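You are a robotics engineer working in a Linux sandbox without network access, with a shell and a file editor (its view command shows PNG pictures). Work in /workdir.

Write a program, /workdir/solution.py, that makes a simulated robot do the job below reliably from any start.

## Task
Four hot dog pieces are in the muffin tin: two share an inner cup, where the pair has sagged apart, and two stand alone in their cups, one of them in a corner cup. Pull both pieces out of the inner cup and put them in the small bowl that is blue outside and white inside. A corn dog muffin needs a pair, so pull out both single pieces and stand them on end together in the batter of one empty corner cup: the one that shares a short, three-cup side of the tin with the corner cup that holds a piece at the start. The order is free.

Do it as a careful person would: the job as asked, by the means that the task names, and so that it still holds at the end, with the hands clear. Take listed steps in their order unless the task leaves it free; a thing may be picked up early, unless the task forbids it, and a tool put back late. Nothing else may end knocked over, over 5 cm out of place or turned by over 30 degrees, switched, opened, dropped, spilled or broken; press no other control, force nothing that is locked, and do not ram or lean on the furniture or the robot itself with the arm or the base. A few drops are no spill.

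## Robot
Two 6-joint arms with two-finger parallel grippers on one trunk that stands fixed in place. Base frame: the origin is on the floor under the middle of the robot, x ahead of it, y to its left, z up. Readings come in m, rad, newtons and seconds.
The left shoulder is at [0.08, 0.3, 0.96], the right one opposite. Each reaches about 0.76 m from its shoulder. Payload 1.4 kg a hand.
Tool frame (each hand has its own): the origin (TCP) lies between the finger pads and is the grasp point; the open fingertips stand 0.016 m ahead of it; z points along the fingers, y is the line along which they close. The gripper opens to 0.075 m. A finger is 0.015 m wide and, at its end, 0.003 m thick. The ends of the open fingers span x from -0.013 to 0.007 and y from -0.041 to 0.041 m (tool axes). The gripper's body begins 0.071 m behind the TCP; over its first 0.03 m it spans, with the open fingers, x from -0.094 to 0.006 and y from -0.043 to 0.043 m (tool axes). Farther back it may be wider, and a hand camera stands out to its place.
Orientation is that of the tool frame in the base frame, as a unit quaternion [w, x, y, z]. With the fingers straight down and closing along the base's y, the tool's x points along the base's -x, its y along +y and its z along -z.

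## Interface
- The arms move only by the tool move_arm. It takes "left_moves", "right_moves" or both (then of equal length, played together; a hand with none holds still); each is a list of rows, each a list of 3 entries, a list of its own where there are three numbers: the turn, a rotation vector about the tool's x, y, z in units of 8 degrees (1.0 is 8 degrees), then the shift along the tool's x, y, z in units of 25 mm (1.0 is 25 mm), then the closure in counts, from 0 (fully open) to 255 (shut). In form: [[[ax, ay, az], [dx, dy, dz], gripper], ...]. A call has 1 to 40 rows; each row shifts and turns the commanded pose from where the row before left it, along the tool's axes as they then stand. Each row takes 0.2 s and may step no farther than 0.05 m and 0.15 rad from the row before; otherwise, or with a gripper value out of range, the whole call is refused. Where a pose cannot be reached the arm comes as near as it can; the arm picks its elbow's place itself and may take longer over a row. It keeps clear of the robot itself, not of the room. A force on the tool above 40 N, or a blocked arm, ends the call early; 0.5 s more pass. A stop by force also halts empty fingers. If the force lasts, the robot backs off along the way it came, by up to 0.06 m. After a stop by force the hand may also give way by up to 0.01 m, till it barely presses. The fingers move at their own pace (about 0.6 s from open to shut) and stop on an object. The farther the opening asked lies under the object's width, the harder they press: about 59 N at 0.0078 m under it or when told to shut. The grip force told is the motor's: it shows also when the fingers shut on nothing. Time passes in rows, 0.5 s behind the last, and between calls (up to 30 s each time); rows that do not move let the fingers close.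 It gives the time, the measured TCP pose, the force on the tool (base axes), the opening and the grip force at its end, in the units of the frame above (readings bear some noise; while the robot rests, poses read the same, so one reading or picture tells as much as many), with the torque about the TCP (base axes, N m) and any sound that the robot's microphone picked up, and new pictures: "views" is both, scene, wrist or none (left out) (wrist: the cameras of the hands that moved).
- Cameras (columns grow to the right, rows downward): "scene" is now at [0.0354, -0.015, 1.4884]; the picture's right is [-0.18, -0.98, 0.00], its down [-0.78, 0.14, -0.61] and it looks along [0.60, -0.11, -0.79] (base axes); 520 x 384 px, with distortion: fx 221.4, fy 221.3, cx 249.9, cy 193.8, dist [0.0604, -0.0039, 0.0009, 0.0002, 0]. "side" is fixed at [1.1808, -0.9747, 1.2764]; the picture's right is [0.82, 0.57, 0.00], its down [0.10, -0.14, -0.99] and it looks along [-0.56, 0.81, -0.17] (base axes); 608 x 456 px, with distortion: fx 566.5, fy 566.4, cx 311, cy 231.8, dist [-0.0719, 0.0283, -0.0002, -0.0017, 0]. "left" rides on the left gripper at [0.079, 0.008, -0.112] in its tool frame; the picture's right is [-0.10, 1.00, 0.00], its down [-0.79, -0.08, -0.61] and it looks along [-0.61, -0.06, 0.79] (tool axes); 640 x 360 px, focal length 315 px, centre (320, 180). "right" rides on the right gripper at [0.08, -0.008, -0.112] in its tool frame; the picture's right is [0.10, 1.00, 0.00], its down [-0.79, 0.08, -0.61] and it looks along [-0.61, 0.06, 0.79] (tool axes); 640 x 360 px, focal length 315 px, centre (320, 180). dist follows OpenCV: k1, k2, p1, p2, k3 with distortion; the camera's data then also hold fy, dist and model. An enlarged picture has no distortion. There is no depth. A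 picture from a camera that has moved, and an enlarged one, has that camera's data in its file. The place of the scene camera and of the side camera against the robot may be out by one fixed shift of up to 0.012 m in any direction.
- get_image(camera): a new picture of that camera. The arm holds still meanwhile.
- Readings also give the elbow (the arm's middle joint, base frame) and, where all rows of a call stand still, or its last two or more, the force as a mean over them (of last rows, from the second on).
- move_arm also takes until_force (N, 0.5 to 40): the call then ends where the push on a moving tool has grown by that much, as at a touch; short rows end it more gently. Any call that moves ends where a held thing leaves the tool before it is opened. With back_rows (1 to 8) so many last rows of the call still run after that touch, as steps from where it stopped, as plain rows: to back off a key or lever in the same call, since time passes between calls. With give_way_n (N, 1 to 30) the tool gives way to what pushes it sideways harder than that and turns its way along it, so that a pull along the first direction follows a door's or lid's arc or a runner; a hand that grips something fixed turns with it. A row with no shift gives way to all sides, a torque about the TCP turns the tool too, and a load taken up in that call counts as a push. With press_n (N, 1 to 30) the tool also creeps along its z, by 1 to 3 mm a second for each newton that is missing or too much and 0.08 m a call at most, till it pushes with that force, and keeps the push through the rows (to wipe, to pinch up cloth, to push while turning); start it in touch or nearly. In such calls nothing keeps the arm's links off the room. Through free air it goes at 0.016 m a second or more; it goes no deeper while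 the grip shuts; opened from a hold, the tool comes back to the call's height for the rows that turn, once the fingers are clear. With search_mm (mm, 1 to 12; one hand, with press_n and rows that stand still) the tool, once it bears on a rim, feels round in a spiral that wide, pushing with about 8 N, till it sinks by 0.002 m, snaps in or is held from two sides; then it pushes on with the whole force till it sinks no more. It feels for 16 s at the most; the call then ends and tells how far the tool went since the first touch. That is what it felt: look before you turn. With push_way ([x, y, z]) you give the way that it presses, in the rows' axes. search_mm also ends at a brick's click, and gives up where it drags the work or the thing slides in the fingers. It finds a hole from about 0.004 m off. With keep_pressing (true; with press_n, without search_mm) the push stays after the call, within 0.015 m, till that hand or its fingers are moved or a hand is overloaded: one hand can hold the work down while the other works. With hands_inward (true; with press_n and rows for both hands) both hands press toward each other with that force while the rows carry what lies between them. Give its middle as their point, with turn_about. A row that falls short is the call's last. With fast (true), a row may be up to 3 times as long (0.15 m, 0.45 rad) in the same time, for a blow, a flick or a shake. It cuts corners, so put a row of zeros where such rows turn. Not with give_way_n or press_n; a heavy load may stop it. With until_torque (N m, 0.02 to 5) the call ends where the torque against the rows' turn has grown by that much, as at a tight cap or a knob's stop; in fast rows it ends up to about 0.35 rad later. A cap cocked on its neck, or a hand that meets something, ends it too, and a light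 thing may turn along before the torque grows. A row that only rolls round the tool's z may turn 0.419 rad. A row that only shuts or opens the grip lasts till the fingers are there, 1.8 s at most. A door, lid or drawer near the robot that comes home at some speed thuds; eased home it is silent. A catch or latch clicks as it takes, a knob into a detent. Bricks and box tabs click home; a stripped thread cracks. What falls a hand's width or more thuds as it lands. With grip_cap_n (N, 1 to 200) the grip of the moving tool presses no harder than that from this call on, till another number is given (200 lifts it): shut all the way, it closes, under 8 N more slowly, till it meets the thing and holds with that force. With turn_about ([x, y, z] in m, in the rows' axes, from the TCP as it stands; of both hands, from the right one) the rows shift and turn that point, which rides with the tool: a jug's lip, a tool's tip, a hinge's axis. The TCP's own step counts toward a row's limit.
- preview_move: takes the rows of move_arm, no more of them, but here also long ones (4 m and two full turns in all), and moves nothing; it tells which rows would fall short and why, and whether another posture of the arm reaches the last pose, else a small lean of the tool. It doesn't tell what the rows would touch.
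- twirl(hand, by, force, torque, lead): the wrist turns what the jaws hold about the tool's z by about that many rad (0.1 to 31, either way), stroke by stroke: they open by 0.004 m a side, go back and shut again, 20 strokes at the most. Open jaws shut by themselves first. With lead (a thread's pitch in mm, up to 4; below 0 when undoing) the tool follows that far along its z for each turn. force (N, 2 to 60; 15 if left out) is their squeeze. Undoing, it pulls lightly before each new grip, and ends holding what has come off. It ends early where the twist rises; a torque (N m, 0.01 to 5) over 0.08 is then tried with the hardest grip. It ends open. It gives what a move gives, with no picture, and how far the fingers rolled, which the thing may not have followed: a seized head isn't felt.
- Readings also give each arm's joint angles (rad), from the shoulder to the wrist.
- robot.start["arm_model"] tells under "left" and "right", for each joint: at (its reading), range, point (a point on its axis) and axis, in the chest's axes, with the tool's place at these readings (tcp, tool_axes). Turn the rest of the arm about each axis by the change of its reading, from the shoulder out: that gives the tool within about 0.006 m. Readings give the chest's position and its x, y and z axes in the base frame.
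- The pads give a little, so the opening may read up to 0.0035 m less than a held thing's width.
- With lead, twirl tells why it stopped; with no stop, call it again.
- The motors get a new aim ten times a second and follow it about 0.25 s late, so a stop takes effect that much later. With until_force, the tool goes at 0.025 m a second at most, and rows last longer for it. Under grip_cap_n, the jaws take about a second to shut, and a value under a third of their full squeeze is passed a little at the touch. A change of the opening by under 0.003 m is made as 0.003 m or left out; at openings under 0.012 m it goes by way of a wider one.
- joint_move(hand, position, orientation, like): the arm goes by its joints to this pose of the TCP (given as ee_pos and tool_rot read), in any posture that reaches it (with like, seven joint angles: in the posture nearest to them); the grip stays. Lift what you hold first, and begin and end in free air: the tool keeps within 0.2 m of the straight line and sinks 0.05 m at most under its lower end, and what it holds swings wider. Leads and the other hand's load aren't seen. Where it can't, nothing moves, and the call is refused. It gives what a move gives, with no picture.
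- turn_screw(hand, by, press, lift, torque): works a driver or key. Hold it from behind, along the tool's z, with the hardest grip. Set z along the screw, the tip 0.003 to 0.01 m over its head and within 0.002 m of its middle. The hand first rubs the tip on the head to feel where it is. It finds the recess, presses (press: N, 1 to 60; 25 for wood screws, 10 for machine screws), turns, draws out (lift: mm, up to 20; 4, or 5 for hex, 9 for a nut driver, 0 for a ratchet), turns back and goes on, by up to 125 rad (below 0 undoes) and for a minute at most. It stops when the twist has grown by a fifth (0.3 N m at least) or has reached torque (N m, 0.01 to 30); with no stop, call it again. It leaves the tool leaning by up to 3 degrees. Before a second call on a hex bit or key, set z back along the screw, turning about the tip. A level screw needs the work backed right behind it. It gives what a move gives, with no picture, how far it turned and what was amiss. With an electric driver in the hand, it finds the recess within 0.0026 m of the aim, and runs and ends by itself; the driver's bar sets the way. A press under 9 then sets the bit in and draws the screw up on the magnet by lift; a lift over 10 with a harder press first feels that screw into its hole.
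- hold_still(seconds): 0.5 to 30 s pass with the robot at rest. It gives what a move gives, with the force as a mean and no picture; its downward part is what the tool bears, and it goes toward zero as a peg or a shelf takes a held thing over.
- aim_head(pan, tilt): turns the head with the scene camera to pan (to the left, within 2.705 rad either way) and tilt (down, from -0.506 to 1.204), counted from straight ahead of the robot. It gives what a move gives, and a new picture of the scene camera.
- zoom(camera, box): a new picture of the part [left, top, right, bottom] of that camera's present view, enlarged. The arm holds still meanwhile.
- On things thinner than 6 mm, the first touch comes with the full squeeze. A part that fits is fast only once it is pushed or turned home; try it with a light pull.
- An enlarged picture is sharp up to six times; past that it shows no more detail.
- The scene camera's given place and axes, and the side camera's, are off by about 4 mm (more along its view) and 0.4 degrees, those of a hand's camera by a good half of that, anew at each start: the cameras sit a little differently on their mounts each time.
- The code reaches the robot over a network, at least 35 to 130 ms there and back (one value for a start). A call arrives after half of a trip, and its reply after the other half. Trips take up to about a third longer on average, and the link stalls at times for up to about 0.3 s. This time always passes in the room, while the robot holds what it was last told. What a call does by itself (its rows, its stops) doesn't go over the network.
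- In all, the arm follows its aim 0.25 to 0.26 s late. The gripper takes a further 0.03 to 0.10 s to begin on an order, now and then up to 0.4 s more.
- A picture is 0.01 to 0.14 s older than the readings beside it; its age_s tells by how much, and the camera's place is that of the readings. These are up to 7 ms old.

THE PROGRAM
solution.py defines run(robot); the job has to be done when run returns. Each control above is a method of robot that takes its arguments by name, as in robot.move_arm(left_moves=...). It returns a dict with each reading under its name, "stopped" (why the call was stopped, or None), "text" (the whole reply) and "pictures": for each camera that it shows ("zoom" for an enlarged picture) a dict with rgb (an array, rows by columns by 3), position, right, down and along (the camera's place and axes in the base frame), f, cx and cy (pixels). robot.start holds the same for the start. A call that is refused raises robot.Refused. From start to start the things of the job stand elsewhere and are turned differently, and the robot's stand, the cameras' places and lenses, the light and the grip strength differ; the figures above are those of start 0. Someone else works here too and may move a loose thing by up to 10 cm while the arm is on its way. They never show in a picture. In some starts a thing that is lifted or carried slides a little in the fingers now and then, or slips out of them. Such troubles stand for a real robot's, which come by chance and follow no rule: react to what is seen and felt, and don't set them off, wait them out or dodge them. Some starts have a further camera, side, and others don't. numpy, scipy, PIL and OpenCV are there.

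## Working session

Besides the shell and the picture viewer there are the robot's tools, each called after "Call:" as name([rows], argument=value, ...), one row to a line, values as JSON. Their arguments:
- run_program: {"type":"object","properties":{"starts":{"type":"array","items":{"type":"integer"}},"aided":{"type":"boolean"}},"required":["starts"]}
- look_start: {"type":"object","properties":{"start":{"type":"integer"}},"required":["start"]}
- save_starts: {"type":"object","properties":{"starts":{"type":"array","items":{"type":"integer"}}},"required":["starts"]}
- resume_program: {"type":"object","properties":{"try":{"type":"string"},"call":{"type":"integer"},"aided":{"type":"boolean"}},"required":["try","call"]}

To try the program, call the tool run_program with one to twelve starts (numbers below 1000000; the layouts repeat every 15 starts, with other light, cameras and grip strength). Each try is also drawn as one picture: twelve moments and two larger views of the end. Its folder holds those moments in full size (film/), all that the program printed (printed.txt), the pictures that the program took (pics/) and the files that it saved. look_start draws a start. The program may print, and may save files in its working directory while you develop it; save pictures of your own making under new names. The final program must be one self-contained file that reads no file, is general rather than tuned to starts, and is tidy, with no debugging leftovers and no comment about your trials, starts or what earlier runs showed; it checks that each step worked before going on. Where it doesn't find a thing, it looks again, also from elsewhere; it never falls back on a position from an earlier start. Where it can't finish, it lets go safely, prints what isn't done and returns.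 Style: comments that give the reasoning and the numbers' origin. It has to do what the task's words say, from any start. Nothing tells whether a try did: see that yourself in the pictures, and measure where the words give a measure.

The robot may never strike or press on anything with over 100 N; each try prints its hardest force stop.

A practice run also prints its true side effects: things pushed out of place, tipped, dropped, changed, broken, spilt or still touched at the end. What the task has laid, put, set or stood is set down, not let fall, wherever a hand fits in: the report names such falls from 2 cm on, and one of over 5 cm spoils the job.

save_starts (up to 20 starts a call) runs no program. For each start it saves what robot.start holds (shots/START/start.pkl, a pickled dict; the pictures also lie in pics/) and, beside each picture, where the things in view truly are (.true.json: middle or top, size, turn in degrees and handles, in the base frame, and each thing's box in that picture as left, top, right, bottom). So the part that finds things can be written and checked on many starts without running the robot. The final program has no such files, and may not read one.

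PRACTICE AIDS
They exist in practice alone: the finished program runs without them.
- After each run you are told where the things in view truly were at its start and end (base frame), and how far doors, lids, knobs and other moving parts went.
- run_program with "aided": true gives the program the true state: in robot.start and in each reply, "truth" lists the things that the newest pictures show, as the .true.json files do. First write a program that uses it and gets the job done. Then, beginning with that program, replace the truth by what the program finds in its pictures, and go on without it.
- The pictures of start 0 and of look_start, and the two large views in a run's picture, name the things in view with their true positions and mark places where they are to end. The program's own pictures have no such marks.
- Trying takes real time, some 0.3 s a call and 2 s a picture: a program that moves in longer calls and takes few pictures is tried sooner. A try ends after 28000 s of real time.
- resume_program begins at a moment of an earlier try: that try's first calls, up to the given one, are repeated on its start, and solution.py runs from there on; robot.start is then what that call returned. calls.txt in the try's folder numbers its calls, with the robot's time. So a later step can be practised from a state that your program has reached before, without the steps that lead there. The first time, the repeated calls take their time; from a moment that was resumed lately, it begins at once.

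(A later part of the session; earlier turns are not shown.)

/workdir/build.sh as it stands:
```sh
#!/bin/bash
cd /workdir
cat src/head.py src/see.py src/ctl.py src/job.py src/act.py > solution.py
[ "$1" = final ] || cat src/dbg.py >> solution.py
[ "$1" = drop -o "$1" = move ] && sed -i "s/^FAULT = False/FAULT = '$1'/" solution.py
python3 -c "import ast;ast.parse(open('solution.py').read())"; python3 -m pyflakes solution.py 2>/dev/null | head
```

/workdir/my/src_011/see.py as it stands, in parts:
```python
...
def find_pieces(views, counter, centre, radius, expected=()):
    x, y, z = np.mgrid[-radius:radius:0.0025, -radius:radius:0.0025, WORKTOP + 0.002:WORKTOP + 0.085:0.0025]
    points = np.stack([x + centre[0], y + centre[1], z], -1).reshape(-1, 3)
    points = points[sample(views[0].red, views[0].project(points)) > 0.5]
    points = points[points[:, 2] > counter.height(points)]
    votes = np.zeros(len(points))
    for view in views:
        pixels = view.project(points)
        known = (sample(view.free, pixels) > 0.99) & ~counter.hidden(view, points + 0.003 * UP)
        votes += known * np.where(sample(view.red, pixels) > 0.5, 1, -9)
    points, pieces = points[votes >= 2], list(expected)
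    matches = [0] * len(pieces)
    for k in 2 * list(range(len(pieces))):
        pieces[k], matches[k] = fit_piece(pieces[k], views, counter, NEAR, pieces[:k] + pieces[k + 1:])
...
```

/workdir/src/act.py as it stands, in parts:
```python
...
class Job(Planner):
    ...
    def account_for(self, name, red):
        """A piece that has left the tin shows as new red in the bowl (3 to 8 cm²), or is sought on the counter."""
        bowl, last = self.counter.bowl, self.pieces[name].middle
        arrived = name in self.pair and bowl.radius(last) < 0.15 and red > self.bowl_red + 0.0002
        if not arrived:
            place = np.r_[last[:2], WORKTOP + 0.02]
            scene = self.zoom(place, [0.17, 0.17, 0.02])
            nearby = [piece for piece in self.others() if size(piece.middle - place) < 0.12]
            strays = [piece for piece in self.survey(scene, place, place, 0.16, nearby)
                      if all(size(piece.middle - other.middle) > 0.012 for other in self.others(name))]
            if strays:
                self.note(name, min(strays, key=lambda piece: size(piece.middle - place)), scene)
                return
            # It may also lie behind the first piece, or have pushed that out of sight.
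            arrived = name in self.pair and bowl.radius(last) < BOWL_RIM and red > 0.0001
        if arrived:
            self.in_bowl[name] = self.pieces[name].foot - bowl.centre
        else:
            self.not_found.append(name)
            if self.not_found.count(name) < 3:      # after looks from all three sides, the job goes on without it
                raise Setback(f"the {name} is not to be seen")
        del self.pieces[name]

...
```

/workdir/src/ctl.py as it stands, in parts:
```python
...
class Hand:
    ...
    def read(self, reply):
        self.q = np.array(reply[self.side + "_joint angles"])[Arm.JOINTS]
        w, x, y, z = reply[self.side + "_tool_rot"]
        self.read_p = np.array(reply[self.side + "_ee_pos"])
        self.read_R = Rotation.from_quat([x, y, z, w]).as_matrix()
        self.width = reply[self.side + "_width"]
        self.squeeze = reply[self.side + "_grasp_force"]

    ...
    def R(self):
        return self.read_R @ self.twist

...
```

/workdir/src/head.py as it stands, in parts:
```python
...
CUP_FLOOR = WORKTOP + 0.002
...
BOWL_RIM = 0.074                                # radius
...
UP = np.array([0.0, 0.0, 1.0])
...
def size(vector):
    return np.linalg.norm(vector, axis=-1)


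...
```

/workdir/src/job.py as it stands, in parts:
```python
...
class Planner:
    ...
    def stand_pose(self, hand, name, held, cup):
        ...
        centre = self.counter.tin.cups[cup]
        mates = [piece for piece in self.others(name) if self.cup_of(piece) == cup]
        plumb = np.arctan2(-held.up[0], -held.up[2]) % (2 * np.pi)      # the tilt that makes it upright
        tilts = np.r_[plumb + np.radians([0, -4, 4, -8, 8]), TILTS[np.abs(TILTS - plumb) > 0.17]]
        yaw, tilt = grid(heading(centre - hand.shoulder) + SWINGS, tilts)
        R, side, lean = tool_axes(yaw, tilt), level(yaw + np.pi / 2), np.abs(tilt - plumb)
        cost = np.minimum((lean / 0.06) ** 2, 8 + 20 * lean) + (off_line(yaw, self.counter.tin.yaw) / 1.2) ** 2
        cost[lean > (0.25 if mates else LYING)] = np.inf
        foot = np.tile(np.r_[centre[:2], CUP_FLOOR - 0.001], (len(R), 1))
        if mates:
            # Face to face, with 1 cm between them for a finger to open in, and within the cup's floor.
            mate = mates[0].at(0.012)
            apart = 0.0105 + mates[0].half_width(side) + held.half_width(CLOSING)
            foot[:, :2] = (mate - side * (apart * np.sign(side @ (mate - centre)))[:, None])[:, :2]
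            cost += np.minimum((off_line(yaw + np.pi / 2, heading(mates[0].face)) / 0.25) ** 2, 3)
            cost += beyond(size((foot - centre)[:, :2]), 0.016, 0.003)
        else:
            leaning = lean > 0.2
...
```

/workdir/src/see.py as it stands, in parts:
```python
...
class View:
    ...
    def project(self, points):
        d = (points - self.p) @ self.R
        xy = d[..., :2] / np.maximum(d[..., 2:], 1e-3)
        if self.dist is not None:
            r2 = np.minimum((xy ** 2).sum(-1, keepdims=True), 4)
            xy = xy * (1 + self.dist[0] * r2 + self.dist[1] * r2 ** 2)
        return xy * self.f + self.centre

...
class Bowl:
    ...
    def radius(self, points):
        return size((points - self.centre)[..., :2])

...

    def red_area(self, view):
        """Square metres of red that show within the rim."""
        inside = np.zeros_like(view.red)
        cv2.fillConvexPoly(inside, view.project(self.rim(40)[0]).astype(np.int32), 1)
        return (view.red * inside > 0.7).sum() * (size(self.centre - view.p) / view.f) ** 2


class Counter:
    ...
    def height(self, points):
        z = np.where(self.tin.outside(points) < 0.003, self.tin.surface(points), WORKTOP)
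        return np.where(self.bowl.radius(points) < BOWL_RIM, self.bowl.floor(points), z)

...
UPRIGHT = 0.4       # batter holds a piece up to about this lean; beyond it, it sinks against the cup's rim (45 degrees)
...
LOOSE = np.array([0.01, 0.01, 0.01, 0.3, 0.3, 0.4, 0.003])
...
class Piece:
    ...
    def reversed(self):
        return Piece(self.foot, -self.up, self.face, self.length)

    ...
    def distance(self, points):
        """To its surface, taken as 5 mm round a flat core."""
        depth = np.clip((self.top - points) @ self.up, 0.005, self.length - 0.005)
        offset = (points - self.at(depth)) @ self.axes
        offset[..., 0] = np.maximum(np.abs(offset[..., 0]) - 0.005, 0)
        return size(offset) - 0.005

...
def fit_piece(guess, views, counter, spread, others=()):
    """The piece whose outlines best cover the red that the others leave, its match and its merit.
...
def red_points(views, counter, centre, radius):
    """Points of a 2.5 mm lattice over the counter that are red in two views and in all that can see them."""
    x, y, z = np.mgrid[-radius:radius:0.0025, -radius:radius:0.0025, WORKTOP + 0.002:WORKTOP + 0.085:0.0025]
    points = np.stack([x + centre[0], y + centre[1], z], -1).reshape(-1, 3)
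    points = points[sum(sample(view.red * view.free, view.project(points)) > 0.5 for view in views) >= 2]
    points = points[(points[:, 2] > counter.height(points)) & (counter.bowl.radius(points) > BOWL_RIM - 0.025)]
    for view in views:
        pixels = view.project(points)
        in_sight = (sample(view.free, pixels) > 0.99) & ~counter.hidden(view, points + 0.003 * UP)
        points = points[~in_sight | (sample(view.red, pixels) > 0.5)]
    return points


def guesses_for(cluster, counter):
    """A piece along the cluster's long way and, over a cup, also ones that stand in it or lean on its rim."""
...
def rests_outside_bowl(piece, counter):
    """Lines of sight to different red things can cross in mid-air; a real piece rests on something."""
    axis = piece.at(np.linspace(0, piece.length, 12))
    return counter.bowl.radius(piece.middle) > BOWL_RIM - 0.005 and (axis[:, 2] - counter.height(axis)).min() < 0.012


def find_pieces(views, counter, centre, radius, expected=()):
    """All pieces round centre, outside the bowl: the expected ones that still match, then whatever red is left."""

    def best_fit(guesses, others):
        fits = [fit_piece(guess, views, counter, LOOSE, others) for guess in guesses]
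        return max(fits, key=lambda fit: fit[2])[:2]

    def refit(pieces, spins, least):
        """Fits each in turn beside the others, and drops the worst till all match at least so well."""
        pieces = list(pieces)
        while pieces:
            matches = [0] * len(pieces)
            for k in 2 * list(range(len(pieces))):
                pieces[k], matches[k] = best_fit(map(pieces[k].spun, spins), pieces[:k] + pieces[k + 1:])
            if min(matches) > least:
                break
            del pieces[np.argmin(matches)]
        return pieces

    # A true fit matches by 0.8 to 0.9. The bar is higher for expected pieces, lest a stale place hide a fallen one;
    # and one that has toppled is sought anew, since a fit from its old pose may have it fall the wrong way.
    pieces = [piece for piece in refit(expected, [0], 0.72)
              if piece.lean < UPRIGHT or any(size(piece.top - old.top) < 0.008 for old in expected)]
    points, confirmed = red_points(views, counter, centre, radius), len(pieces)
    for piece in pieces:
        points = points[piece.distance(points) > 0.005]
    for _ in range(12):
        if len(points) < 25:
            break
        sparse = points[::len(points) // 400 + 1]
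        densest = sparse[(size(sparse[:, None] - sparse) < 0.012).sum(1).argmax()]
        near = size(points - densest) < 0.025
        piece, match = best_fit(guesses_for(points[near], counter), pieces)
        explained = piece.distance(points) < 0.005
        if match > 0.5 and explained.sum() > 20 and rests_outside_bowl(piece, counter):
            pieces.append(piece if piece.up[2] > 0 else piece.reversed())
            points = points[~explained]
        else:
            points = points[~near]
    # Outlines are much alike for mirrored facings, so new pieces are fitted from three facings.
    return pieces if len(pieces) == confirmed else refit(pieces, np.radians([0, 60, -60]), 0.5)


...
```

```bash
cd /workdir && cp src/see.py my/see_023.py && python3 - <<'E'
def sub(f,a,b):
    s=open(f).read(); assert s.count(a)==1,(f,a,s.count(a)); open(f,'w').write(s.replace(a,b))
f='src/see.py'
sub(f,'''    def red_area(self, view):
        """Square metres of red that show within the rim."""
        inside = np.zeros_like(view.red)
        cv2.fillConvexPoly(inside, view.project(self.rim(40)[0]).astype(np.int32), 1)
        return (view.red * inside > 0.7).sum() * (size(self.centre - view.p) / view.f) ** 2
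''','''    def contents(self, view):
        """1 at the pixels where something in the bowl would show, if it stood up to 1 cm over the rim."""
        rim, mask = self.rim(40)[0], np.zeros_like(view.red)
        ahead = rim[(rim - view.p) @ view.R[:, 2] > 0.03]
        if len(ahead):
            cv2.fillConvexPoly(mask, cv2.convexHull(view.project(np.r_[ahead, ahead + 0.01 * UP]).astype(np.int32)), 1)
        return mask

    def red_area(self, view):
        """Square metres of red that show in it."""
        return (view.red * self.contents(view) > 0.7).sum() * (size(self.centre - view.p) / view.f) ** 2
''')
sub(f,'''    points = points[(points[:, 2] > counter.height(points)) & (counter.bowl.radius(points) > BOWL_RIM - 0.025)]
''','''    points = points[points[:, 2] > counter.height(points)]
''')
s=open(f).read();a=s.index('def find_pieces');b=s.index('# ----',a)
s=s[:a]+'''def find_pieces(views, counter, centre, radius, expected=()):
    """All pieces round centre, outside the bowl: the expected ones that still match, then whatever red is left."""

    def best_fit(guesses, others):
        fits = [fit_piece(guess, views, counter, LOOSE, others) for guess in guesses]
        return max(fits, key=lambda fit: fit[2])[:2]

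    def refit(pieces, least):
        """Fits each in turn beside the others, and drops the worst till all match at least so well."""
        pieces = list(pieces)
        while pieces:
            matches = [0] * len(pieces)
            for k in 2 * list(range(len(pieces))):
                pieces[k], matches[k] = best_fit([pieces[k]], pieces[:k] + pieces[k + 1:])
            if min(matches) > least:
                break
            del pieces[np.argmin(matches)]
        return pieces

    for view in views:      # lines of sight to what is in the bowl would cross again behind it
        view.free *= 1 - counter.bowl.contents(view)
    # A true fit matches by 0.8 to 0.9. The bar is higher for expected pieces, lest a stale place hide a fallen one;
    # and one that has toppled is sought anew, since a fit from its old pose may have it fall the wrong way.
    pieces = [piece for piece in refit(expected, 0.72)
              if piece.lean < UPRIGHT or any(size(piece.top - old.top) < 0.008 for old in expected)]
    points, confirmed = red_points(views, counter, centre, radius), len(pieces)
    for piece in pieces:
        points = points[piece.distance(points) > 0.005]
    for _ in range(12):
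        if len(points) < 25:
            break
        sparse = points[::len(points) // 400 + 1]
        densest = sparse[(size(sparse[:, None] - sparse) < 0.012).sum(1).argmax()]
        near = size(points - densest) < 0.025
        piece, match = best_fit(guesses_for(points[near], counter), pieces)
        explained = piece.distance(points) < 0.005
        if match > 0.5 and explained.sum() > 20 and rests_outside_bowl(piece, counter):
            pieces.append(piece if piece.up[2] > 0 else piece.reversed())
            points = points[~explained]
        else:
            points = points[~near]
    # Outlines are much alike for mirrored facings, so each new piece is tried with three, now that all are known.
    for k in range(confirmed, len(pieces)):
        pieces[k] = best_fit(map(pieces[k].spun, np.radians([0, 60, -60])), pieces[:k] + pieces[k + 1:])[0]
    return pieces if len(pieces) == confirmed else refit(pieces, 0.5)


'''+s[b:]
open(f,'w').write(s)
sub('src/act.py','(3 to 8 cm²)','(3 to 12 cm²)')
sub('src/job.py','''        foot = np.tile(np.r_[centre[:2], CUP_FLOOR - 0.001], (len(R), 1))
''','''        # The depth is good to about 3 mm. Too deep is harmless, for the piece then slides in the light grip.
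        foot = np.tile(np.r_[centre[:2], CUP_FLOOR - 0.003], (len(R), 1))
''')
E
export OMP_NUM_THREADS=1 OPENBLAS_NUM_THREADS=1
for k in 04 06 12; do python3 e7.py runs/023_start27/sv$k.pkl B 0.13 | cut -c1-50; done
(python3 e14.py src/see.py 'runs/022*/sv01.pkl runs/023*/sv01.pkl runs/023_start17/sv*.pkl' > my/old.txt 2>&1 &) ; timeout 550 python3 e14.py src/see.py 'runs/018*/sv*.pkl' > my/new.txt 2>&1; tail -30 my/old.txt; echo; tail -30 my/new.txt
```

```text
{'A': (array([ -39., -322.,  947.]), 45.0, 0), 'B'
{'A': (array([ -39., -322.,  947.]), 45.0, 0), 'B'
{'A': (array([ -39., -322.,  947.]), 45.0, 0), 'B'
023_start15/sv01.pkl C mid[-115   96  937] lean 11>79 f12 L56 | true [-117.   99.  941.] 0.0 5
023_start17/sv10.pkl D mid[-144 -101  948] lean 13>139 f169 L64 | true [-143.  -97.  949.] -16.0 17
023_start17/sv11.pkl D mid[-146  -97  946] lean 7>137 f174 L64 | true [-143.  -97.  949.] -16.0 17
023_start17/sv12.pkl D mid[-144  -97  946] lean 7>140 f2 L64 | true [-143.  -97.  949.] -26.0 17
023_start22/sv01.pkl C mid[-115   96  937] lean 12>78 f12 L56 | true [-117.   99.  941.] 0.0 5
up 126 rms face,lean,xy [15.8  4.   3.1]
lying 1 rms face,lean,xy [0.  5.6 4.7]
275s

018_start15/sv01.pkl C mid[-116   95  938] lean 12>77 f7 L56 | true [-117.   99.  941.] 0.0 5
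018_start15/sv08.pkl C mid[-140  -90  944] lean 7>-64 f133 L55 | true [-135.  -87.  942.] -9.0 3
018_start16/sv02.pkl A mid[-130  -87  943] lean 19>-16 f89 L60 | true [-126.  -88.  943.] -1.0 5
018_start19/sv05.pkl D mid[-50 103 941] lean 76>149 f76 L56 | true [-49. 104. 940.] -6.0 60
018_start21/sv07.pkl D mid[-37  97 948] lean 19>149 f34 L56 | true [-38.  99. 948.] -16.0 20
018_start22/sv01.pkl C mid[-116   95  937] lean 13>78 f14 L56 | true [-117.   99.  941.] 0.0 5
018_start22/sv02.pkl C mid[-115   96  938] lean 13>77 f21 L54 | true [-117.   99.  941.] 0.0 5
018_start22/sv03.pkl C mid[-115   96  939] lean 12>78 f8 L54 | true [-117.   99.  941.] 0.0 5
018_start22/sv04.pkl C mid[-115   96  938] lean 12>80 f20 L54 | true [-117.   99.  941.] 0.0 5
018_start22/sv05.pkl C mid[-118   98  939] lean 10>37 f4 L54 | true [-117.   99.  941.] 0.0 5
018_start24/sv06.pkl C mid[-110  -80  944] lean 70>-4 f84 L58 | true [-107.  -80.  942.] -20.0 58
up 269 rms face,lean,xy [13.8  3.8  2.9]
lying 9 rms face,lean,xy [0.  7.7 2.8]
328s
```

```bash
cd /workdir && ./build.sh drop; grep -n "^FAULT" solution.py; awk 'length>120' src/{head,see,ctl,job,act}.py
```

```text
1561:FAULT = 'drop'
```

Call:
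run_program(starts=[105,106,107,108,109,110,111,112,115,117,118,119], aided=true)

```text
start 105: the program ran to its end; ended at 496 s after 305 calls; force stops 0; side effects: none; picture: runs/024_start105/film.png
truly, at the start (base frame, m): hot dog piece middle [0.699, 0.159, 0.943], turned 8.0 degrees; cereal bowl middle [0.604, -0.172, 0.944], turned -117.0 degrees; hot dog piece middle [0.689, 0.123, 0.942], turned 174.0 degrees; hot dog piece middle [0.618, 0.249, 0.941], turned 0.0 degrees; near row first muffin cup top [0.609, 0.063, 0.912], turned 0.0 degrees; hot dog piece middle [0.702, 0.251, 0.945], turned -14.0 degrees; muffin tin middle [0.735, 0.15, 0.925], turned 0.0 degrees
truly, at the end (base frame, m): hot dog piece middle [0.616, -0.161, 0.947], turned -17.0 degrees; cereal bowl middle [0.604, -0.172, 0.944], turned -117.0 degrees; hot dog piece middle [0.603, -0.189, 0.942], turned 148.0 degrees; hot dog piece middle [0.607, 0.061, 0.939], turned -3.0 degrees; near row first muffin cup top [0.609, 0.063, 0.912], turned 0.0 degrees; hot dog piece middle [0.609, 0.048, 0.945], turned 0.0 degrees
Setback: INJECTED drop at [-130 -76 996]
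END calls 305 t 496.2 cpu 70 C[-128 -89 939] t1 D[-126 -102 945] t5

start 106: the program ran to its end; ended at 358 s after 218 calls; force stops 0; side effects: none; picture: runs/024_start106/film.png
truly, at the start (base frame, m): hot dog piece middle [0.562, 0.159, 0.943], turned 8.0 degrees; cereal bowl middle [0.518, -0.202, 0.944], turned -136.0 degrees; hot dog piece middle [0.552, 0.123, 0.942], turned 174.0 degrees; hot dog piece middle [0.481, 0.249, 0.941], turned 0.0 degrees; near row first muffin cup top [0.472, 0.063, 0.912], turned 0.0 degrees; hot dog piece middle [0.565, 0.251, 0.945], turned -14.0 degrees; muffin tin middle [0.598, 0.15, 0.925], turned 0.0 degrees
truly, at the end (base frame, m): hot dog piece middle [0.525, -0.192, 0.924], turned -20.0 degrees; cereal bowl middle [0.518, -0.202, 0.944], turned -136.0 degrees; hot dog piece middle [0.511, -0.223, 0.942], turned 160.0 degrees; hot dog piece middle [0.469, 0.068, 0.94], turned 0.0 degrees; near row first muffin cup top [0.472, 0.063, 0.912], turned 0.0 degrees; hot dog piece middle [0.467, 0.056, 0.945], turned 1.0 degrees; muffin tin middle [0.598, 0.15, 0.925], turned 0.0 degrees
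Setback: INJECTED drop at [-41 10 978]
END calls 218 t 358.1 cpu 47 C[-129 -82 940] t6 D[-131 -94 945] t4

start 107: the program ran to its end; ended at 474 s after 268 calls; force stops 0; side effects: none; picture: runs/024_start107/film.png
truly, at the start (base frame, m): hot dog piece middle [0.684, 0.142, 0.943], turned 8.0 degrees; cereal bowl middle [0.624, -0.147, 0.944], turned -143.0 degrees; hot dog piece middle [0.674, 0.106, 0.942], turned 174.0 degrees; hot dog piece middle [0.603, 0.232, 0.941], turned 0.0 degrees; near row first muffin cup top [0.594, 0.046, 0.912], turned 0.0 degrees; hot dog piece middle [0.687, 0.234, 0.945], turned -14.0 degrees; muffin tin middle [0.72, 0.133, 0.925], turned 0.0 degrees
truly, at the end (base frame, m): hot dog piece middle [0.635, -0.035, 0.915], turned -144.0 degrees; cereal bowl middle [0.624, -0.147, 0.944], turned -143.0 degrees; hot dog piece middle [0.622, -0.163, 0.942], turned 166.0 degrees; hot dog piece middle [0.592, 0.049, 0.941], turned -13.0 degrees; near row first muffin cup top [0.594, 0.046, 0.912], turned 0.0 degrees; hot dog piece middle [0.588, 0.035, 0.95], turned -20.0 degrees
Setback: INJECTED drop at [-119 -181 1052]
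END calls 268 t 474.4 cpu 101 C[-128 -85 941] t10 D[-132 -99 950] t2

start 108: the program ran to its end; ended at 667 s after 391 calls; force stops 0; side effects: none; picture: runs/024_start108/film.png
truly, at the start (base frame, m): hot dog piece middle [0.588, 0.059, 0.943], turned 8.0 degrees; cereal bowl middle [0.464, -0.208, 0.944], turned -2.0 degrees; hot dog piece middle [0.578, 0.023, 0.942], turned 174.0 degrees; hot dog piece middle [0.507, 0.149, 0.941], turned 0.0 degrees; near row first muffin cup top [0.498, -0.037, 0.912], turned 0.0 degrees; hot dog piece middle [0.591, 0.151, 0.945], turned -14.0 degrees; muffin tin middle [0.624, 0.05, 0.925], turned 0.0 degrees
truly, at the end (base frame, m): hot dog piece middle [0.453, -0.219, 0.947], turned -61.0 degrees; cereal bowl middle [0.464, -0.208, 0.944], turned -2.0 degrees; hot dog piece middle [0.476, -0.2, 0.942], turned 128.0 degrees; hot dog piece middle [0.501, 0.139, 0.93], turned 79.0 degrees; near row first muffin cup top [0.5, -0.036, 0.912], turned 0.0 degrees; hot dog piece middle [0.49, -0.051, 0.947], turned -13.0 degrees; side plate middle [0.725, 0.5, 0.92], turned -180.0 degrees
Setback: the fingers met nothing
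Setback: the fingers met nothing
Setback: the fingers met nothing
Setback: the single piece from the corner is not to be seen
Setback: the single piece from the corner is not to be seen
Not done: the single piece from the corner does not stand in the corner cup
END calls 391 t 667.1 cpu 121 C[-125 89 930] t89 D[-136 -101 947] t2

start 109: the program ran to its end; ended at 847 s after 465 calls; force stops 0; side effects: none; picture: runs/024_start109/film.png
truly, at the start (base frame, m): hot dog piece middle [0.583, 0.059, 0.943], turned 8.0 degrees; cereal bowl middle [0.556, -0.256, 0.944], turned 30.0 degrees; hot dog piece middle [0.573, 0.023, 0.942], turned 174.0 degrees; hot dog piece middle [0.502, 0.149, 0.941], turned 0.0 degrees; near row first muffin cup top [0.493, -0.037, 0.912], turned 0.0 degrees; hot dog piece middle [0.586, 0.151, 0.945], turned -14.0 degrees; muffin tin middle [0.619, 0.05, 0.925], turned 0.0 degrees
truly, at the end (base frame, m): hot dog piece middle [0.562, -0.253, 0.923], turned -33.0 degrees; cereal bowl middle [0.556, -0.256, 0.944], turned 30.0 degrees; hot dog piece middle [0.536, -0.26, 0.924], turned 161.0 degrees; hot dog piece middle [0.494, -0.041, 0.93], turned 68.0 degrees; near row first muffin cup top [0.495, -0.036, 0.912], turned 0.0 degrees; hot dog piece middle [0.48, -0.035, 0.936], turned -3.0 degrees
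Setback: the single piece from the corner is not to be seen
Setback: the single piece from the corner is not to be seen
Setback: the fingers get no gentle hold
Setback: the fingers met nothing
Setback: the fingers met nothing
Not done: the single piece from the corner does not stand in the corner cup; the other single piece does not stand in the corner cup
END calls 465 t 846.9 cpu 182 C[-128 -92 930] t75 D[-142 -86 936] t136

start 110: the program ran to its end; ended at 833 s after 513 calls; force stops 0; side effects: none; picture: runs/024_start110/film.png
truly, at the start (base frame, m): hot dog piece middle [0.634, 0.102, 0.943], turned 8.0 degrees; cereal bowl middle [0.594, -0.211, 0.944], turned -52.0 degrees; hot dog piece middle [0.624, 0.066, 0.942], turned 174.0 degrees; hot dog piece middle [0.553, 0.192, 0.941], turned 0.0 degrees; near row first muffin cup top [0.544, 0.006, 0.912], turned 0.0 degrees; hot dog piece middle [0.637, 0.194, 0.945], turned -14.0 degrees; muffin tin middle [0.67, 0.093, 0.925], turned 0.0 degrees
truly, at the end (base frame, m): hot dog piece middle [0.603, -0.213, 0.923], turned -41.0 degrees; cereal bowl middle [0.594, -0.211, 0.944], turned -52.0 degrees; hot dog piece middle [0.575, -0.194, 0.928], turned 57.0 degrees; hot dog piece middle [0.545, 0.013, 0.94], turned 0.0 degrees; near row first muffin cup top [0.544, 0.006, 0.912], turned 0.0 degrees; hot dog piece middle [0.538, 0.096, 0.93], turned 48.0 degrees
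Setback: the fingers met nothing
Setback: the fingers met nothing
Setback: the fingers met nothing
Setback: the fingers met nothing
Setback: the fingers met nothing
Not done: the other single piece does not stand in the corner cup
END calls 513 t 833.5 cpu 160 C[-125 -80 940] t3 D[-132 3 930] t65

start 111: the program ran to its end; ended at 493 s after 291 calls; force stops 0; side effects: none; picture: runs/024_start111/film.png
truly, at the start (base frame, m): hot dog piece middle [0.589, 0.109, 0.943], turned 8.0 degrees; cereal bowl middle [0.655, -0.218, 0.944], turned 15.0 degrees; hot dog piece middle [0.579, 0.073, 0.942], turned 174.0 degrees; hot dog piece middle [0.508, 0.199, 0.941], turned 0.0 degrees; near row first muffin cup top [0.499, 0.013, 0.912], turned 0.0 degrees; hot dog piece middle [0.592, 0.201, 0.945], turned -14.0 degrees; muffin tin middle [0.625, 0.1, 0.925], turned 0.0 degrees
truly, at the end (base frame, m): hot dog piece middle [0.661, -0.234, 0.947], turned 6.0 degrees; cereal bowl middle [0.655, -0.218, 0.944], turned 15.0 degrees; hot dog piece middle [0.661, -0.206, 0.942], turned 168.0 degrees; hot dog piece middle [0.494, 0.014, 0.941], turned -4.0 degrees; near row first muffin cup top [0.499, 0.013, 0.912], turned 0.0 degrees; hot dog piece middle [0.495, 0.001, 0.945], turned -4.0 degrees
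Setback: INJECTED drop at [-125 -91 1045]
END calls 291 t 493.1 cpu 84 C[-131 -86 941] t5 D[-130 -99 945] t4

start 112: the program ran to its end; ended at 444 s after 268 calls; force stops 0; side effects: none; picture: runs/024_start112/film.png
truly, at the start (base frame, m): hot dog piece middle [0.684, 0.198, 0.943], turned 8.0 degrees; cereal bowl middle [0.676, -0.149, 0.944], turned -35.0 degrees; hot dog piece middle [0.674, 0.162, 0.942], turned 174.0 degrees; hot dog piece middle [0.603, 0.288, 0.941], turned 0.0 degrees; near row first muffin cup top [0.594, 0.102, 0.912], turned 0.0 degrees; hot dog piece middle [0.687, 0.29, 0.945], turned -14.0 degrees; muffin tin middle [0.72, 0.189, 0.925], turned 0.0 degrees
truly, at the end (base frame, m): hot dog piece middle [0.692, -0.152, 0.923], turned -26.0 degrees; cereal bowl middle [0.676, -0.149, 0.944], turned -35.0 degrees; hot dog piece middle [0.656, -0.149, 0.923], turned 15.0 degrees; hot dog piece middle [0.588, 0.099, 0.94], turned -5.0 degrees; near row first muffin cup top [0.594, 0.102, 0.912], turned 0.0 degrees; hot dog piece middle [0.592, 0.084, 0.945], turned -11.0 degrees
Setback: INJECTED drop at [-89 -290 1044]
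END calls 268 t 444.3 cpu 65 C[-132 -90 940] t4 D[-128 -105 945] t2

start 115: the program ran to its end; ended at 790 s after 464 calls; force stops 0; side effects: none; picture: runs/024_start115/film.png
truly, at the start (base frame, m): hot dog piece middle [0.634, -0.047, 0.943], turned 8.0 degrees; cereal bowl middle [0.536, -0.358, 0.944], turned -176.0 degrees; hot dog piece middle [0.624, -0.083, 0.942], turned 174.0 degrees; hot dog piece middle [0.553, 0.043, 0.941], turned 0.0 degrees; near row first muffin cup top [0.544, -0.143, 0.912], turned 0.0 degrees; hot dog piece middle [0.637, 0.045, 0.945], turned -14.0 degrees; muffin tin middle [0.67, -0.056, 0.925], turned 0.0 degrees
truly, at the end (base frame, m): hot dog piece middle [0.541, -0.375, 0.947], turned 25.0 degrees; cereal bowl middle [0.536, -0.358, 0.944], turned -176.0 degrees; hot dog piece middle [0.543, -0.346, 0.942], turned 142.0 degrees; hot dog piece middle [0.54, -0.128, 0.941], turned -5.0 degrees; near row first muffin cup top [0.544, -0.135, 0.912], turned -2.0 degrees; hot dog piece middle [0.534, -0.143, 0.944], turned -17.0 degrees
Setback: INJECTED drop at [-122 102 989]
Setback: the fingers met nothing
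Setback: the fingers met nothing
Setback: stopped in row 6 (right hand): the held thing left the tool; the commanded pose is now the measured one
Setback: the single piece from the corner is not in the fingers
END calls 464 t 789.9 cpu 128 C[-133 -76 941] t7 D[-139 -91 944] t7

start 117: the program ran to its end; ended at 386 s after 235 calls; force stops 0; side effects: none; picture: runs/024_start117/film.png
truly, at the start (base frame, m): hot dog piece middle [0.634, -0.088, 0.943], turned 8.0 degrees; cereal bowl middle [0.627, -0.399, 0.944], turned 121.0 degrees; hot dog piece middle [0.624, -0.124, 0.942], turned 174.0 degrees; hot dog piece middle [0.553, 0.002, 0.941], turned 0.0 degrees; near row first muffin cup top [0.544, -0.184, 0.912], turned 0.0 degrees; hot dog piece middle [0.637, 0.004, 0.945], turned -14.0 degrees; muffin tin middle [0.67, -0.097, 0.925], turned 0.0 degrees
truly, at the end (base frame, m): hot dog piece middle [0.629, -0.387, 0.923], turned -113.0 degrees; cereal bowl middle [0.628, -0.398, 0.944], turned 122.0 degrees; hot dog piece middle [0.626, -0.416, 0.942], turned -159.0 degrees; hot dog piece middle [0.542, -0.178, 0.941], turned -4.0 degrees; near row first muffin cup top [0.544, -0.184, 0.912], turned 0.0 degrees; hot dog piece middle [0.541, -0.19, 0.945], turned -7.0 degrees
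Setback: INJECTED drop at [-71 -224 1049]
END calls 235 t 385.5 cpu 55 C[-128 -82 941] t11 D[-129 -94 945] t11

start 118: the program ran to its end; ended at 805 s after 482 calls; force stops 0; side effects: none; picture: runs/024_start118/film.png
truly, at the start (base frame, m): hot dog piece middle [0.637, 0.159, 0.943], turned 8.0 degrees; cereal bowl middle [0.538, -0.195, 0.944], turned 176.0 degrees; hot dog piece middle [0.627, 0.123, 0.942], turned 174.0 degrees; hot dog piece middle [0.556, 0.249, 0.941], turned 0.0 degrees; near row first muffin cup top [0.547, 0.063, 0.912], turned 0.0 degrees; hot dog piece middle [0.64, 0.251, 0.945], turned -14.0 degrees; muffin tin middle [0.673, 0.15, 0.925], turned 0.0 degrees
truly, at the end (base frame, m): hot dog piece middle [0.469, -0.15, 0.923], turned 28.0 degrees; cereal bowl middle [0.47, -0.146, 0.944], turned 177.0 degrees; hot dog piece middle [0.487, -0.146, 0.923], turned -161.0 degrees; hot dog piece middle [0.549, 0.069, 0.94], turned -11.0 degrees; near row first muffin cup top [0.547, 0.063, 0.912], turned 0.0 degrees; hot dog piece middle [0.549, 0.052, 0.944], turned -3.0 degrees
   !! bowl moved at call 56 [0.3067, 0.4181, 1.0731] [0.4941, 0.0563, 1.0273]
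Setback: the bowl is not where it was
Setback: INJECTED drop at [-101 -27 1051]
Setback: the fingers met nothing
Setback: stopped in row 6 (left hand): the held thing left the tool; the commanded pose is now the measured one
Setback: the other single piece is not in the fingers
END calls 482 t 804.6 cpu 143 C[-124 -82 940] t9 D[-124 -99 944] t170

start 119: the program ran to its end; ended at 318 s after 189 calls; force stops 0; side effects: none; picture: runs/024_start119/film.png
truly, at the start (base frame, m): hot dog piece middle [0.586, 0.109, 0.943], turned 8.0 degrees; cereal bowl middle [0.616, -0.196, 0.944], turned -3.0 degrees; hot dog piece middle [0.576, 0.073, 0.942], turned 174.0 degrees; hot dog piece middle [0.505, 0.199, 0.941], turned 0.0 degrees; near row first muffin cup top [0.496, 0.013, 0.912], turned 0.0 degrees; hot dog piece middle [0.589, 0.201, 0.945], turned -14.0 degrees; muffin tin middle [0.622, 0.1, 0.925], turned 0.0 degrees
truly, at the end (base frame, m): hot dog piece middle [0.62, -0.206, 0.947], turned 56.0 degrees; cereal bowl middle [0.616, -0.196, 0.944], turned -3.0 degrees; hot dog piece middle [0.602, -0.185, 0.942], turned -141.0 degrees; hot dog piece middle [0.491, 0.01, 0.939], turned -6.0 degrees; near row first muffin cup top [0.496, 0.013, 0.912], turned 0.0 degrees; hot dog piece middle [0.493, -0.003, 0.949], turned -12.0 degrees
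Setback: INJECTED drop at [-132 -107 1053]
END calls 189 t 317.7 cpu 51 C[-131 -90 939] t0 D[-129 -103 949] t2
```

```bash
cd /workdir; grep -vE "    row|reg |jaws" runs/024_start107/log.txt | awk '/INJECTED/{p=1} p' | head -32 | cut -c1-120; python3 e7.py runs/024_start107/sv04.pkl A 0.12
```

```text
Setback: INJECTED drop at [-119 -181 1052]
 survey 3 #85 t=151 found 4
 survey 4 #93 t=168 found 2
  bowl [623 -149] red 0 in 0
      A mid[-89 -165 918] lean 90>127 f37 L59 e7 dt-0
      B mid[-44 -25 941] lean 44>-98 f85 L50 e4 dt-1
      C mid[-113 99 939] lean 10>161 f90 L55 e4 dt5
      D mid[-29 100 942] lean 13>145 f79 L64 e5 dt3
PICK #93 left B -> 0 [-50 -14 958] -4/48 open 75 
   fit close 0.95 moved [0 0 0] mid[-44 -24 941] lean 44>-98 f86 L50
   at#101 [-50 -14 961] -4/48 err [0 1 -0] q4 0.74
      > B [-46 -23 945] y 174.0 t 23 [0.92, 0.971]
      > B [-46 -19 946] y 173.0 t 14 [0.92, 0.972]
      > B [-46 -20 946] y 177.0 t 9 [0.921, 0.972]
   grip w 8.5 F 5.7
      > B [-49 -18 972] y 177.0 t 9 [0.946, 0.997]
      > B [-48 -19 1033] y 176.0 t 16 [1.007, 1.06]
PUT #110 w 8.5 F 4.5
      > B [-140 -85 1037] y 177.0 t 6 [1.011, 1.062]
   fit hand 0.81 moved [0 0 -1] mid[-140 -82 1039] lean 1>-162 f86 L50
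      > B [-126 -94 1036] y 177.0 t 9 [1.01, 1.061]
      > B [-126 -90 963] y 178.0 t 5 [0.938, 0.989]
      > B [-125 -91 952] y 178.0 t 5 [0.927, 0.977]
      > B [-124 -91 943] y 178.0 t 5 [0.918, 0.968]
      > B [-125 -91 939] y 178.0 t 5 [0.914, 0.965]
   at#118 [-131 -87 950] -3/44 err [0 1 0] q4 1.04
 survey 5 #131 t=242 found 4
 survey 6 #140 t=263 found 2
  bowl [623 -149] red 0 in 0
      A mid[-87 -166 918] lean 88>129 f31 L59 e5 dt-2
      B mid[-123 -90 937] lean 8>133 f86 L50 e2 dt3
      C mid[-112 100 938] lean 10>167 f88 L55 e6 dt5
mid[ -89 -165  918] lean 90>127 f37 L53
mid[-40 -24 938] lean 43>-114 f88 L56
{'A': (array([ -85., -169.,  915.]), -144.0, 90), 'B': (array([-46., -28., 942.]), 174.0, 45), 'C': (array([-117.,   98.,  941.]), 0.0, 5), 'D': (array([-33., 100., 945.]), -14.0, 10)}
```

View /workdir/my/o.png

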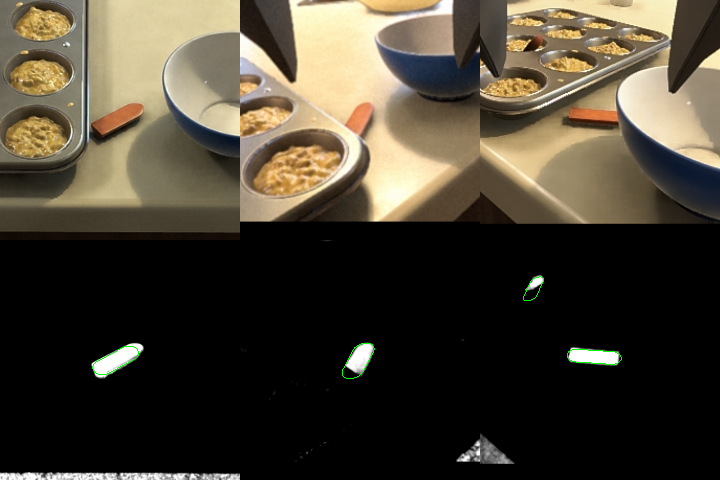

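```bash
cd /workdir && for s in 108 110; do echo "=== $s"; grep -vE "    row|reg |jaws .*F 0\.[0-9]$|^  bowl|^      [ABCD] mid.* lean [0-9]?[0-9]>.* e[0-5] dt-?[0-9]$" runs/024_start$s/log.txt | awk '/INJECTED/{p=1} p' | head -64 | cut -c1-105; done
```

```text
=== 108
Setback: INJECTED drop at [-139 -100 1047]
 survey 5 #159 t=257 found 2
      C mid[-126 -94 944] lean 55>67 f14 L55 e17 dt50 !! EST OFF
      D mid[-131 -89 950] lean 41>-109 f79 L63 e14 dt39 !! EST OFF
PICK #159 left C -> 2 [-121 -74 960] -88/52 open 44 across
   fit close 0.57 moved [-1 1 -1] mid[-127 -93 943] lean 56>65 f13 L55
   at#166 [-121 -74 960] -88/52 err [-3 1 -1] q4 1.13
     jaws #168 18.1 -> 18.6 F 4.9
   grip w 18.6 F 4.2
      > C [-124 -78 968] y 10.0 t 3 [0.94, 0.996]
      > C [-123 -79 1030] y 10.0 t 2 [1.002, 1.058]
PUT #171 w 18.5 F 4.2
      > C [-136 80 1031] y 87.0 t 32 [1.005, 1.057]
   fit hand 0.63 moved [-2 -0 -1] mid[-126 78 1026] lean 20>159 f170 L57
      > C [-130 90 1029] y 78.0 t 32 [1.003, 1.054]
      > C [-125 88 975] y 78.0 t 39 [0.951, 1.0]
      > C [-134 93 963] y 78.0 t 42 [0.939, 0.987]
      > C [-137 94 961] y 79.0 t 44 [0.937, 0.984]
      > C [-132 92 954] y 81.0 t 52 [0.932, 0.976]
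   !! call 178 stopped in row 3 (left hand): the held thing left the tool; the comman
Setback: stopped in row 3 (left hand): the held thing left the tool; the commanded pose is now the measur
      > C [-124 87 985] y 82.0 t 47 [0.962, 1.009]
      > C [-129 87 1030] y 82.0 t 42 [1.005, 1.054]
PUT #181 w 18.2 F 2.7
      > C [-131 76 1037] y 102.0 t 42 [1.013, 1.061]
   fit hand 0.61 moved [-2 -0 -1] mid[-122 77 1031] lean 21>163 f2 L57
      > C [-127 84 1029] y 88.0 t 41 [1.004, 1.053]
      > C [-129 85 971] y 86.0 t 50 [0.948, 0.993]
      > C [-138 89 963] y 87.0 t 52 [0.941, 0.985]
      > C [-132 87 948] y 84.0 t 69 [0.931, 0.965]
   at#188 [-131 89 964] -12/10 err [5 -1 0] q4 0.71
      > C [-127 87 933] y 77.0 t 94 [0.923, 0.943]
 survey 6 #201 t=343 found 2
      C mid[-142 96 932] lean 14>-66 f18 L55 e18 dt-72 !! EST OFF
PICK #201 left C -> 0 [-143 96 961] -73/30 open 36 
   fit close 0.61 moved [-2 -2 -3] mid[-144 94 929] lean 12>-68 f18 L55
   at#209 [-145 94 961] -73/30 err [-0 -0 1] q4 1.32
Setback: the fingers met nothing
 survey 7 #237 t=401 found 2
      C mid[-143 93 935] lean 22>26 f33 L55 e17 dt-64 !! EST OFF
PICK #237 left C -> 0 [-152 92 955] -64/35 open 64 
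   fit close 0.56 moved [-1 -3 -4] mid[-144 91 931] lean 20>31 f33 L55
   at#246 [-154 90 958] -64/35 err [0 0 -1] q4 1.55
      > C [-126 88 933] y 79.0 t 86 [0.923, 0.943]
     jaws #252 7.8 -> 7.8 F 1.1
Setback: the fingers met nothing
 survey 8 #275 t=457 found 2
PICK #275 left C -> 1 [-111 89 956] 4/15 open 32 across
   fit close 0.96 moved [-0 -0 -0] mid[-127 92 933] lean 90>170 f86 L55
   at#282 [-111 89 955] 4/15 err [-2 1 -2] q4 0.73
Setback: the fingers met nothing
 survey 9 #321 t=534 found 2
      C mid[-138 92 941] lean 78>178 f24 L55 e16 dt-12 !! EST OFF
PICK #321 left C -> 1 [-121 92 952] 11/13 open 32 across
   fit close 0.79 moved [-0 -0 -0] mid[-138 92 941] lean 78>178 f24 L55
   at#328 [-121 92 950] 11/13 err [-2 1 -2] q4 0.76
      > C [-126 89 930] y 78.0 t 90 [0.923, 0.938]
Setback: the fingers met nothing
 survey 10 #367 t=615 found 1
 survey 11 #375 t=633 found 0
Setback: the single piece from the corner is not to be seen
 survey 12 #383 t=648 found 1
 survey 13 #391 t=667 found 0
Setback: the single piece from the corner is not to be seen
=== 110
Setback: INJECTED drop at [-103 -23 1042]
 survey 7 #232 t=368 found 2
      D mid[-132 4 946] lean 83>116 f29 L63 e9 dt9 !! EST OFF
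PICK #232 left D -> 1 [-125 -13 956] -47/25 open 22 
   fit close 0.93 moved [2 0 -1] mid[-130 4 945] lean 83>116 f30 L63
      > D [-128 9 937] y 15.0 t 69 [0.917, 0.958]
   at#239 [-123 -13 954] -47/25 err [-0 -0 -0] q4 0.68
Setback: the fingers met nothing
 survey 8 #267 t=435 found 2
      D mid[-132 5 942] lean 75>111 f30 L63 e9 dt7 !! EST OFF
PICK #267 right D -> 1 [-141 17 957] 72/50 open 34 
   fit close 0.98 moved [0 1 0] mid[-132 5 943] lean 76>112 f31 L63
   at#277 [-142 17 957] 72/50 err [-0 0 3] q4 0.81
      > D [-130 6 931] y 32.0 t 65 [0.912, 0.949]
Setback: the fingers met nothing
 survey 9 #305 t=500 found 2
      D mid[-131 9 939] lean 72>109 f32 L63 e9 dt5
PICK #305 right D -> 1 [-140 21 957] 72/50 open 34 
   fit close 0.96 moved [-0 -0 -0] mid[-131 9 939] lean 72>109 f32 L63
   at#318 [-140 21 957] 72/50 err [5 3 4] q4 0.74
Setback: the fingers met nothing
 survey 10 #346 t=568 found 2
      D mid[-132 9 937] lean 71>108 f31 L63 e7 dt6
PICK #346 right D -> 1 [-141 21 957] 72/50 open 34 
   fit close 0.96 moved [-0 -0 -0] mid[-132 9 937] lean 71>108 f31 L63
   at#359 [-141 21 957] 72/50 err [0 0 3] q4 0.73
      > D [-130 3 930] y 38.0 t 66 [0.911, 0.949]
Setback: the fingers met nothing
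 survey 11 #387 t=633 found 2
      D mid[-134 8 936] lean 70>107 f31 L63 e8 dt5
PICK #387 right D -> 1 [-142 20 957] 72/50 open 34 
   fit close 0.97 moved [-0 -0 -0] mid[-135 8 936] lean 70>106 f31 L63
   at#400 [-143 20 957] 72/50 err [2 2 4] q4 0.77
Setback: the fingers met nothing
 survey 12 #428 t=702 found 2
      D mid[-137 8 936] lean 69>105 f30 L63 e10 dt4 !! EST OFF
PICK #428 right D -> 1 [-144 20 957] 73/48 open 34 
   fit close 0.97 moved [1 -0 0] mid[-137 8 936] lean 69>105 f30 L63
   at#441 [-144 20 957] 73/48 err [1 -2 3] q4 0.63
Setback: the fingers met nothing
 survey 13 #469 t=770 found 2
      D mid[-140 8 935] lean 67>103 f30 L63 e11 dt2 !! EST OFF
PICK #469 right D -> 1 [-147 21 957] 65/48 open 44 across
   fit close 0.96 moved [0 -0 0] mid[-139 8 935] lean 67>103 f30 L63
   at#482 [-147 21 957] 65/48 err [1 0 4] q4 0.82
Setback: the fingers met nothing
Not done: the other single piece does not stand in the corner cup
END calls 513 t 833.5 cpu 160 C[-125 -80 940] t3 D[-132 3 930] t65
```

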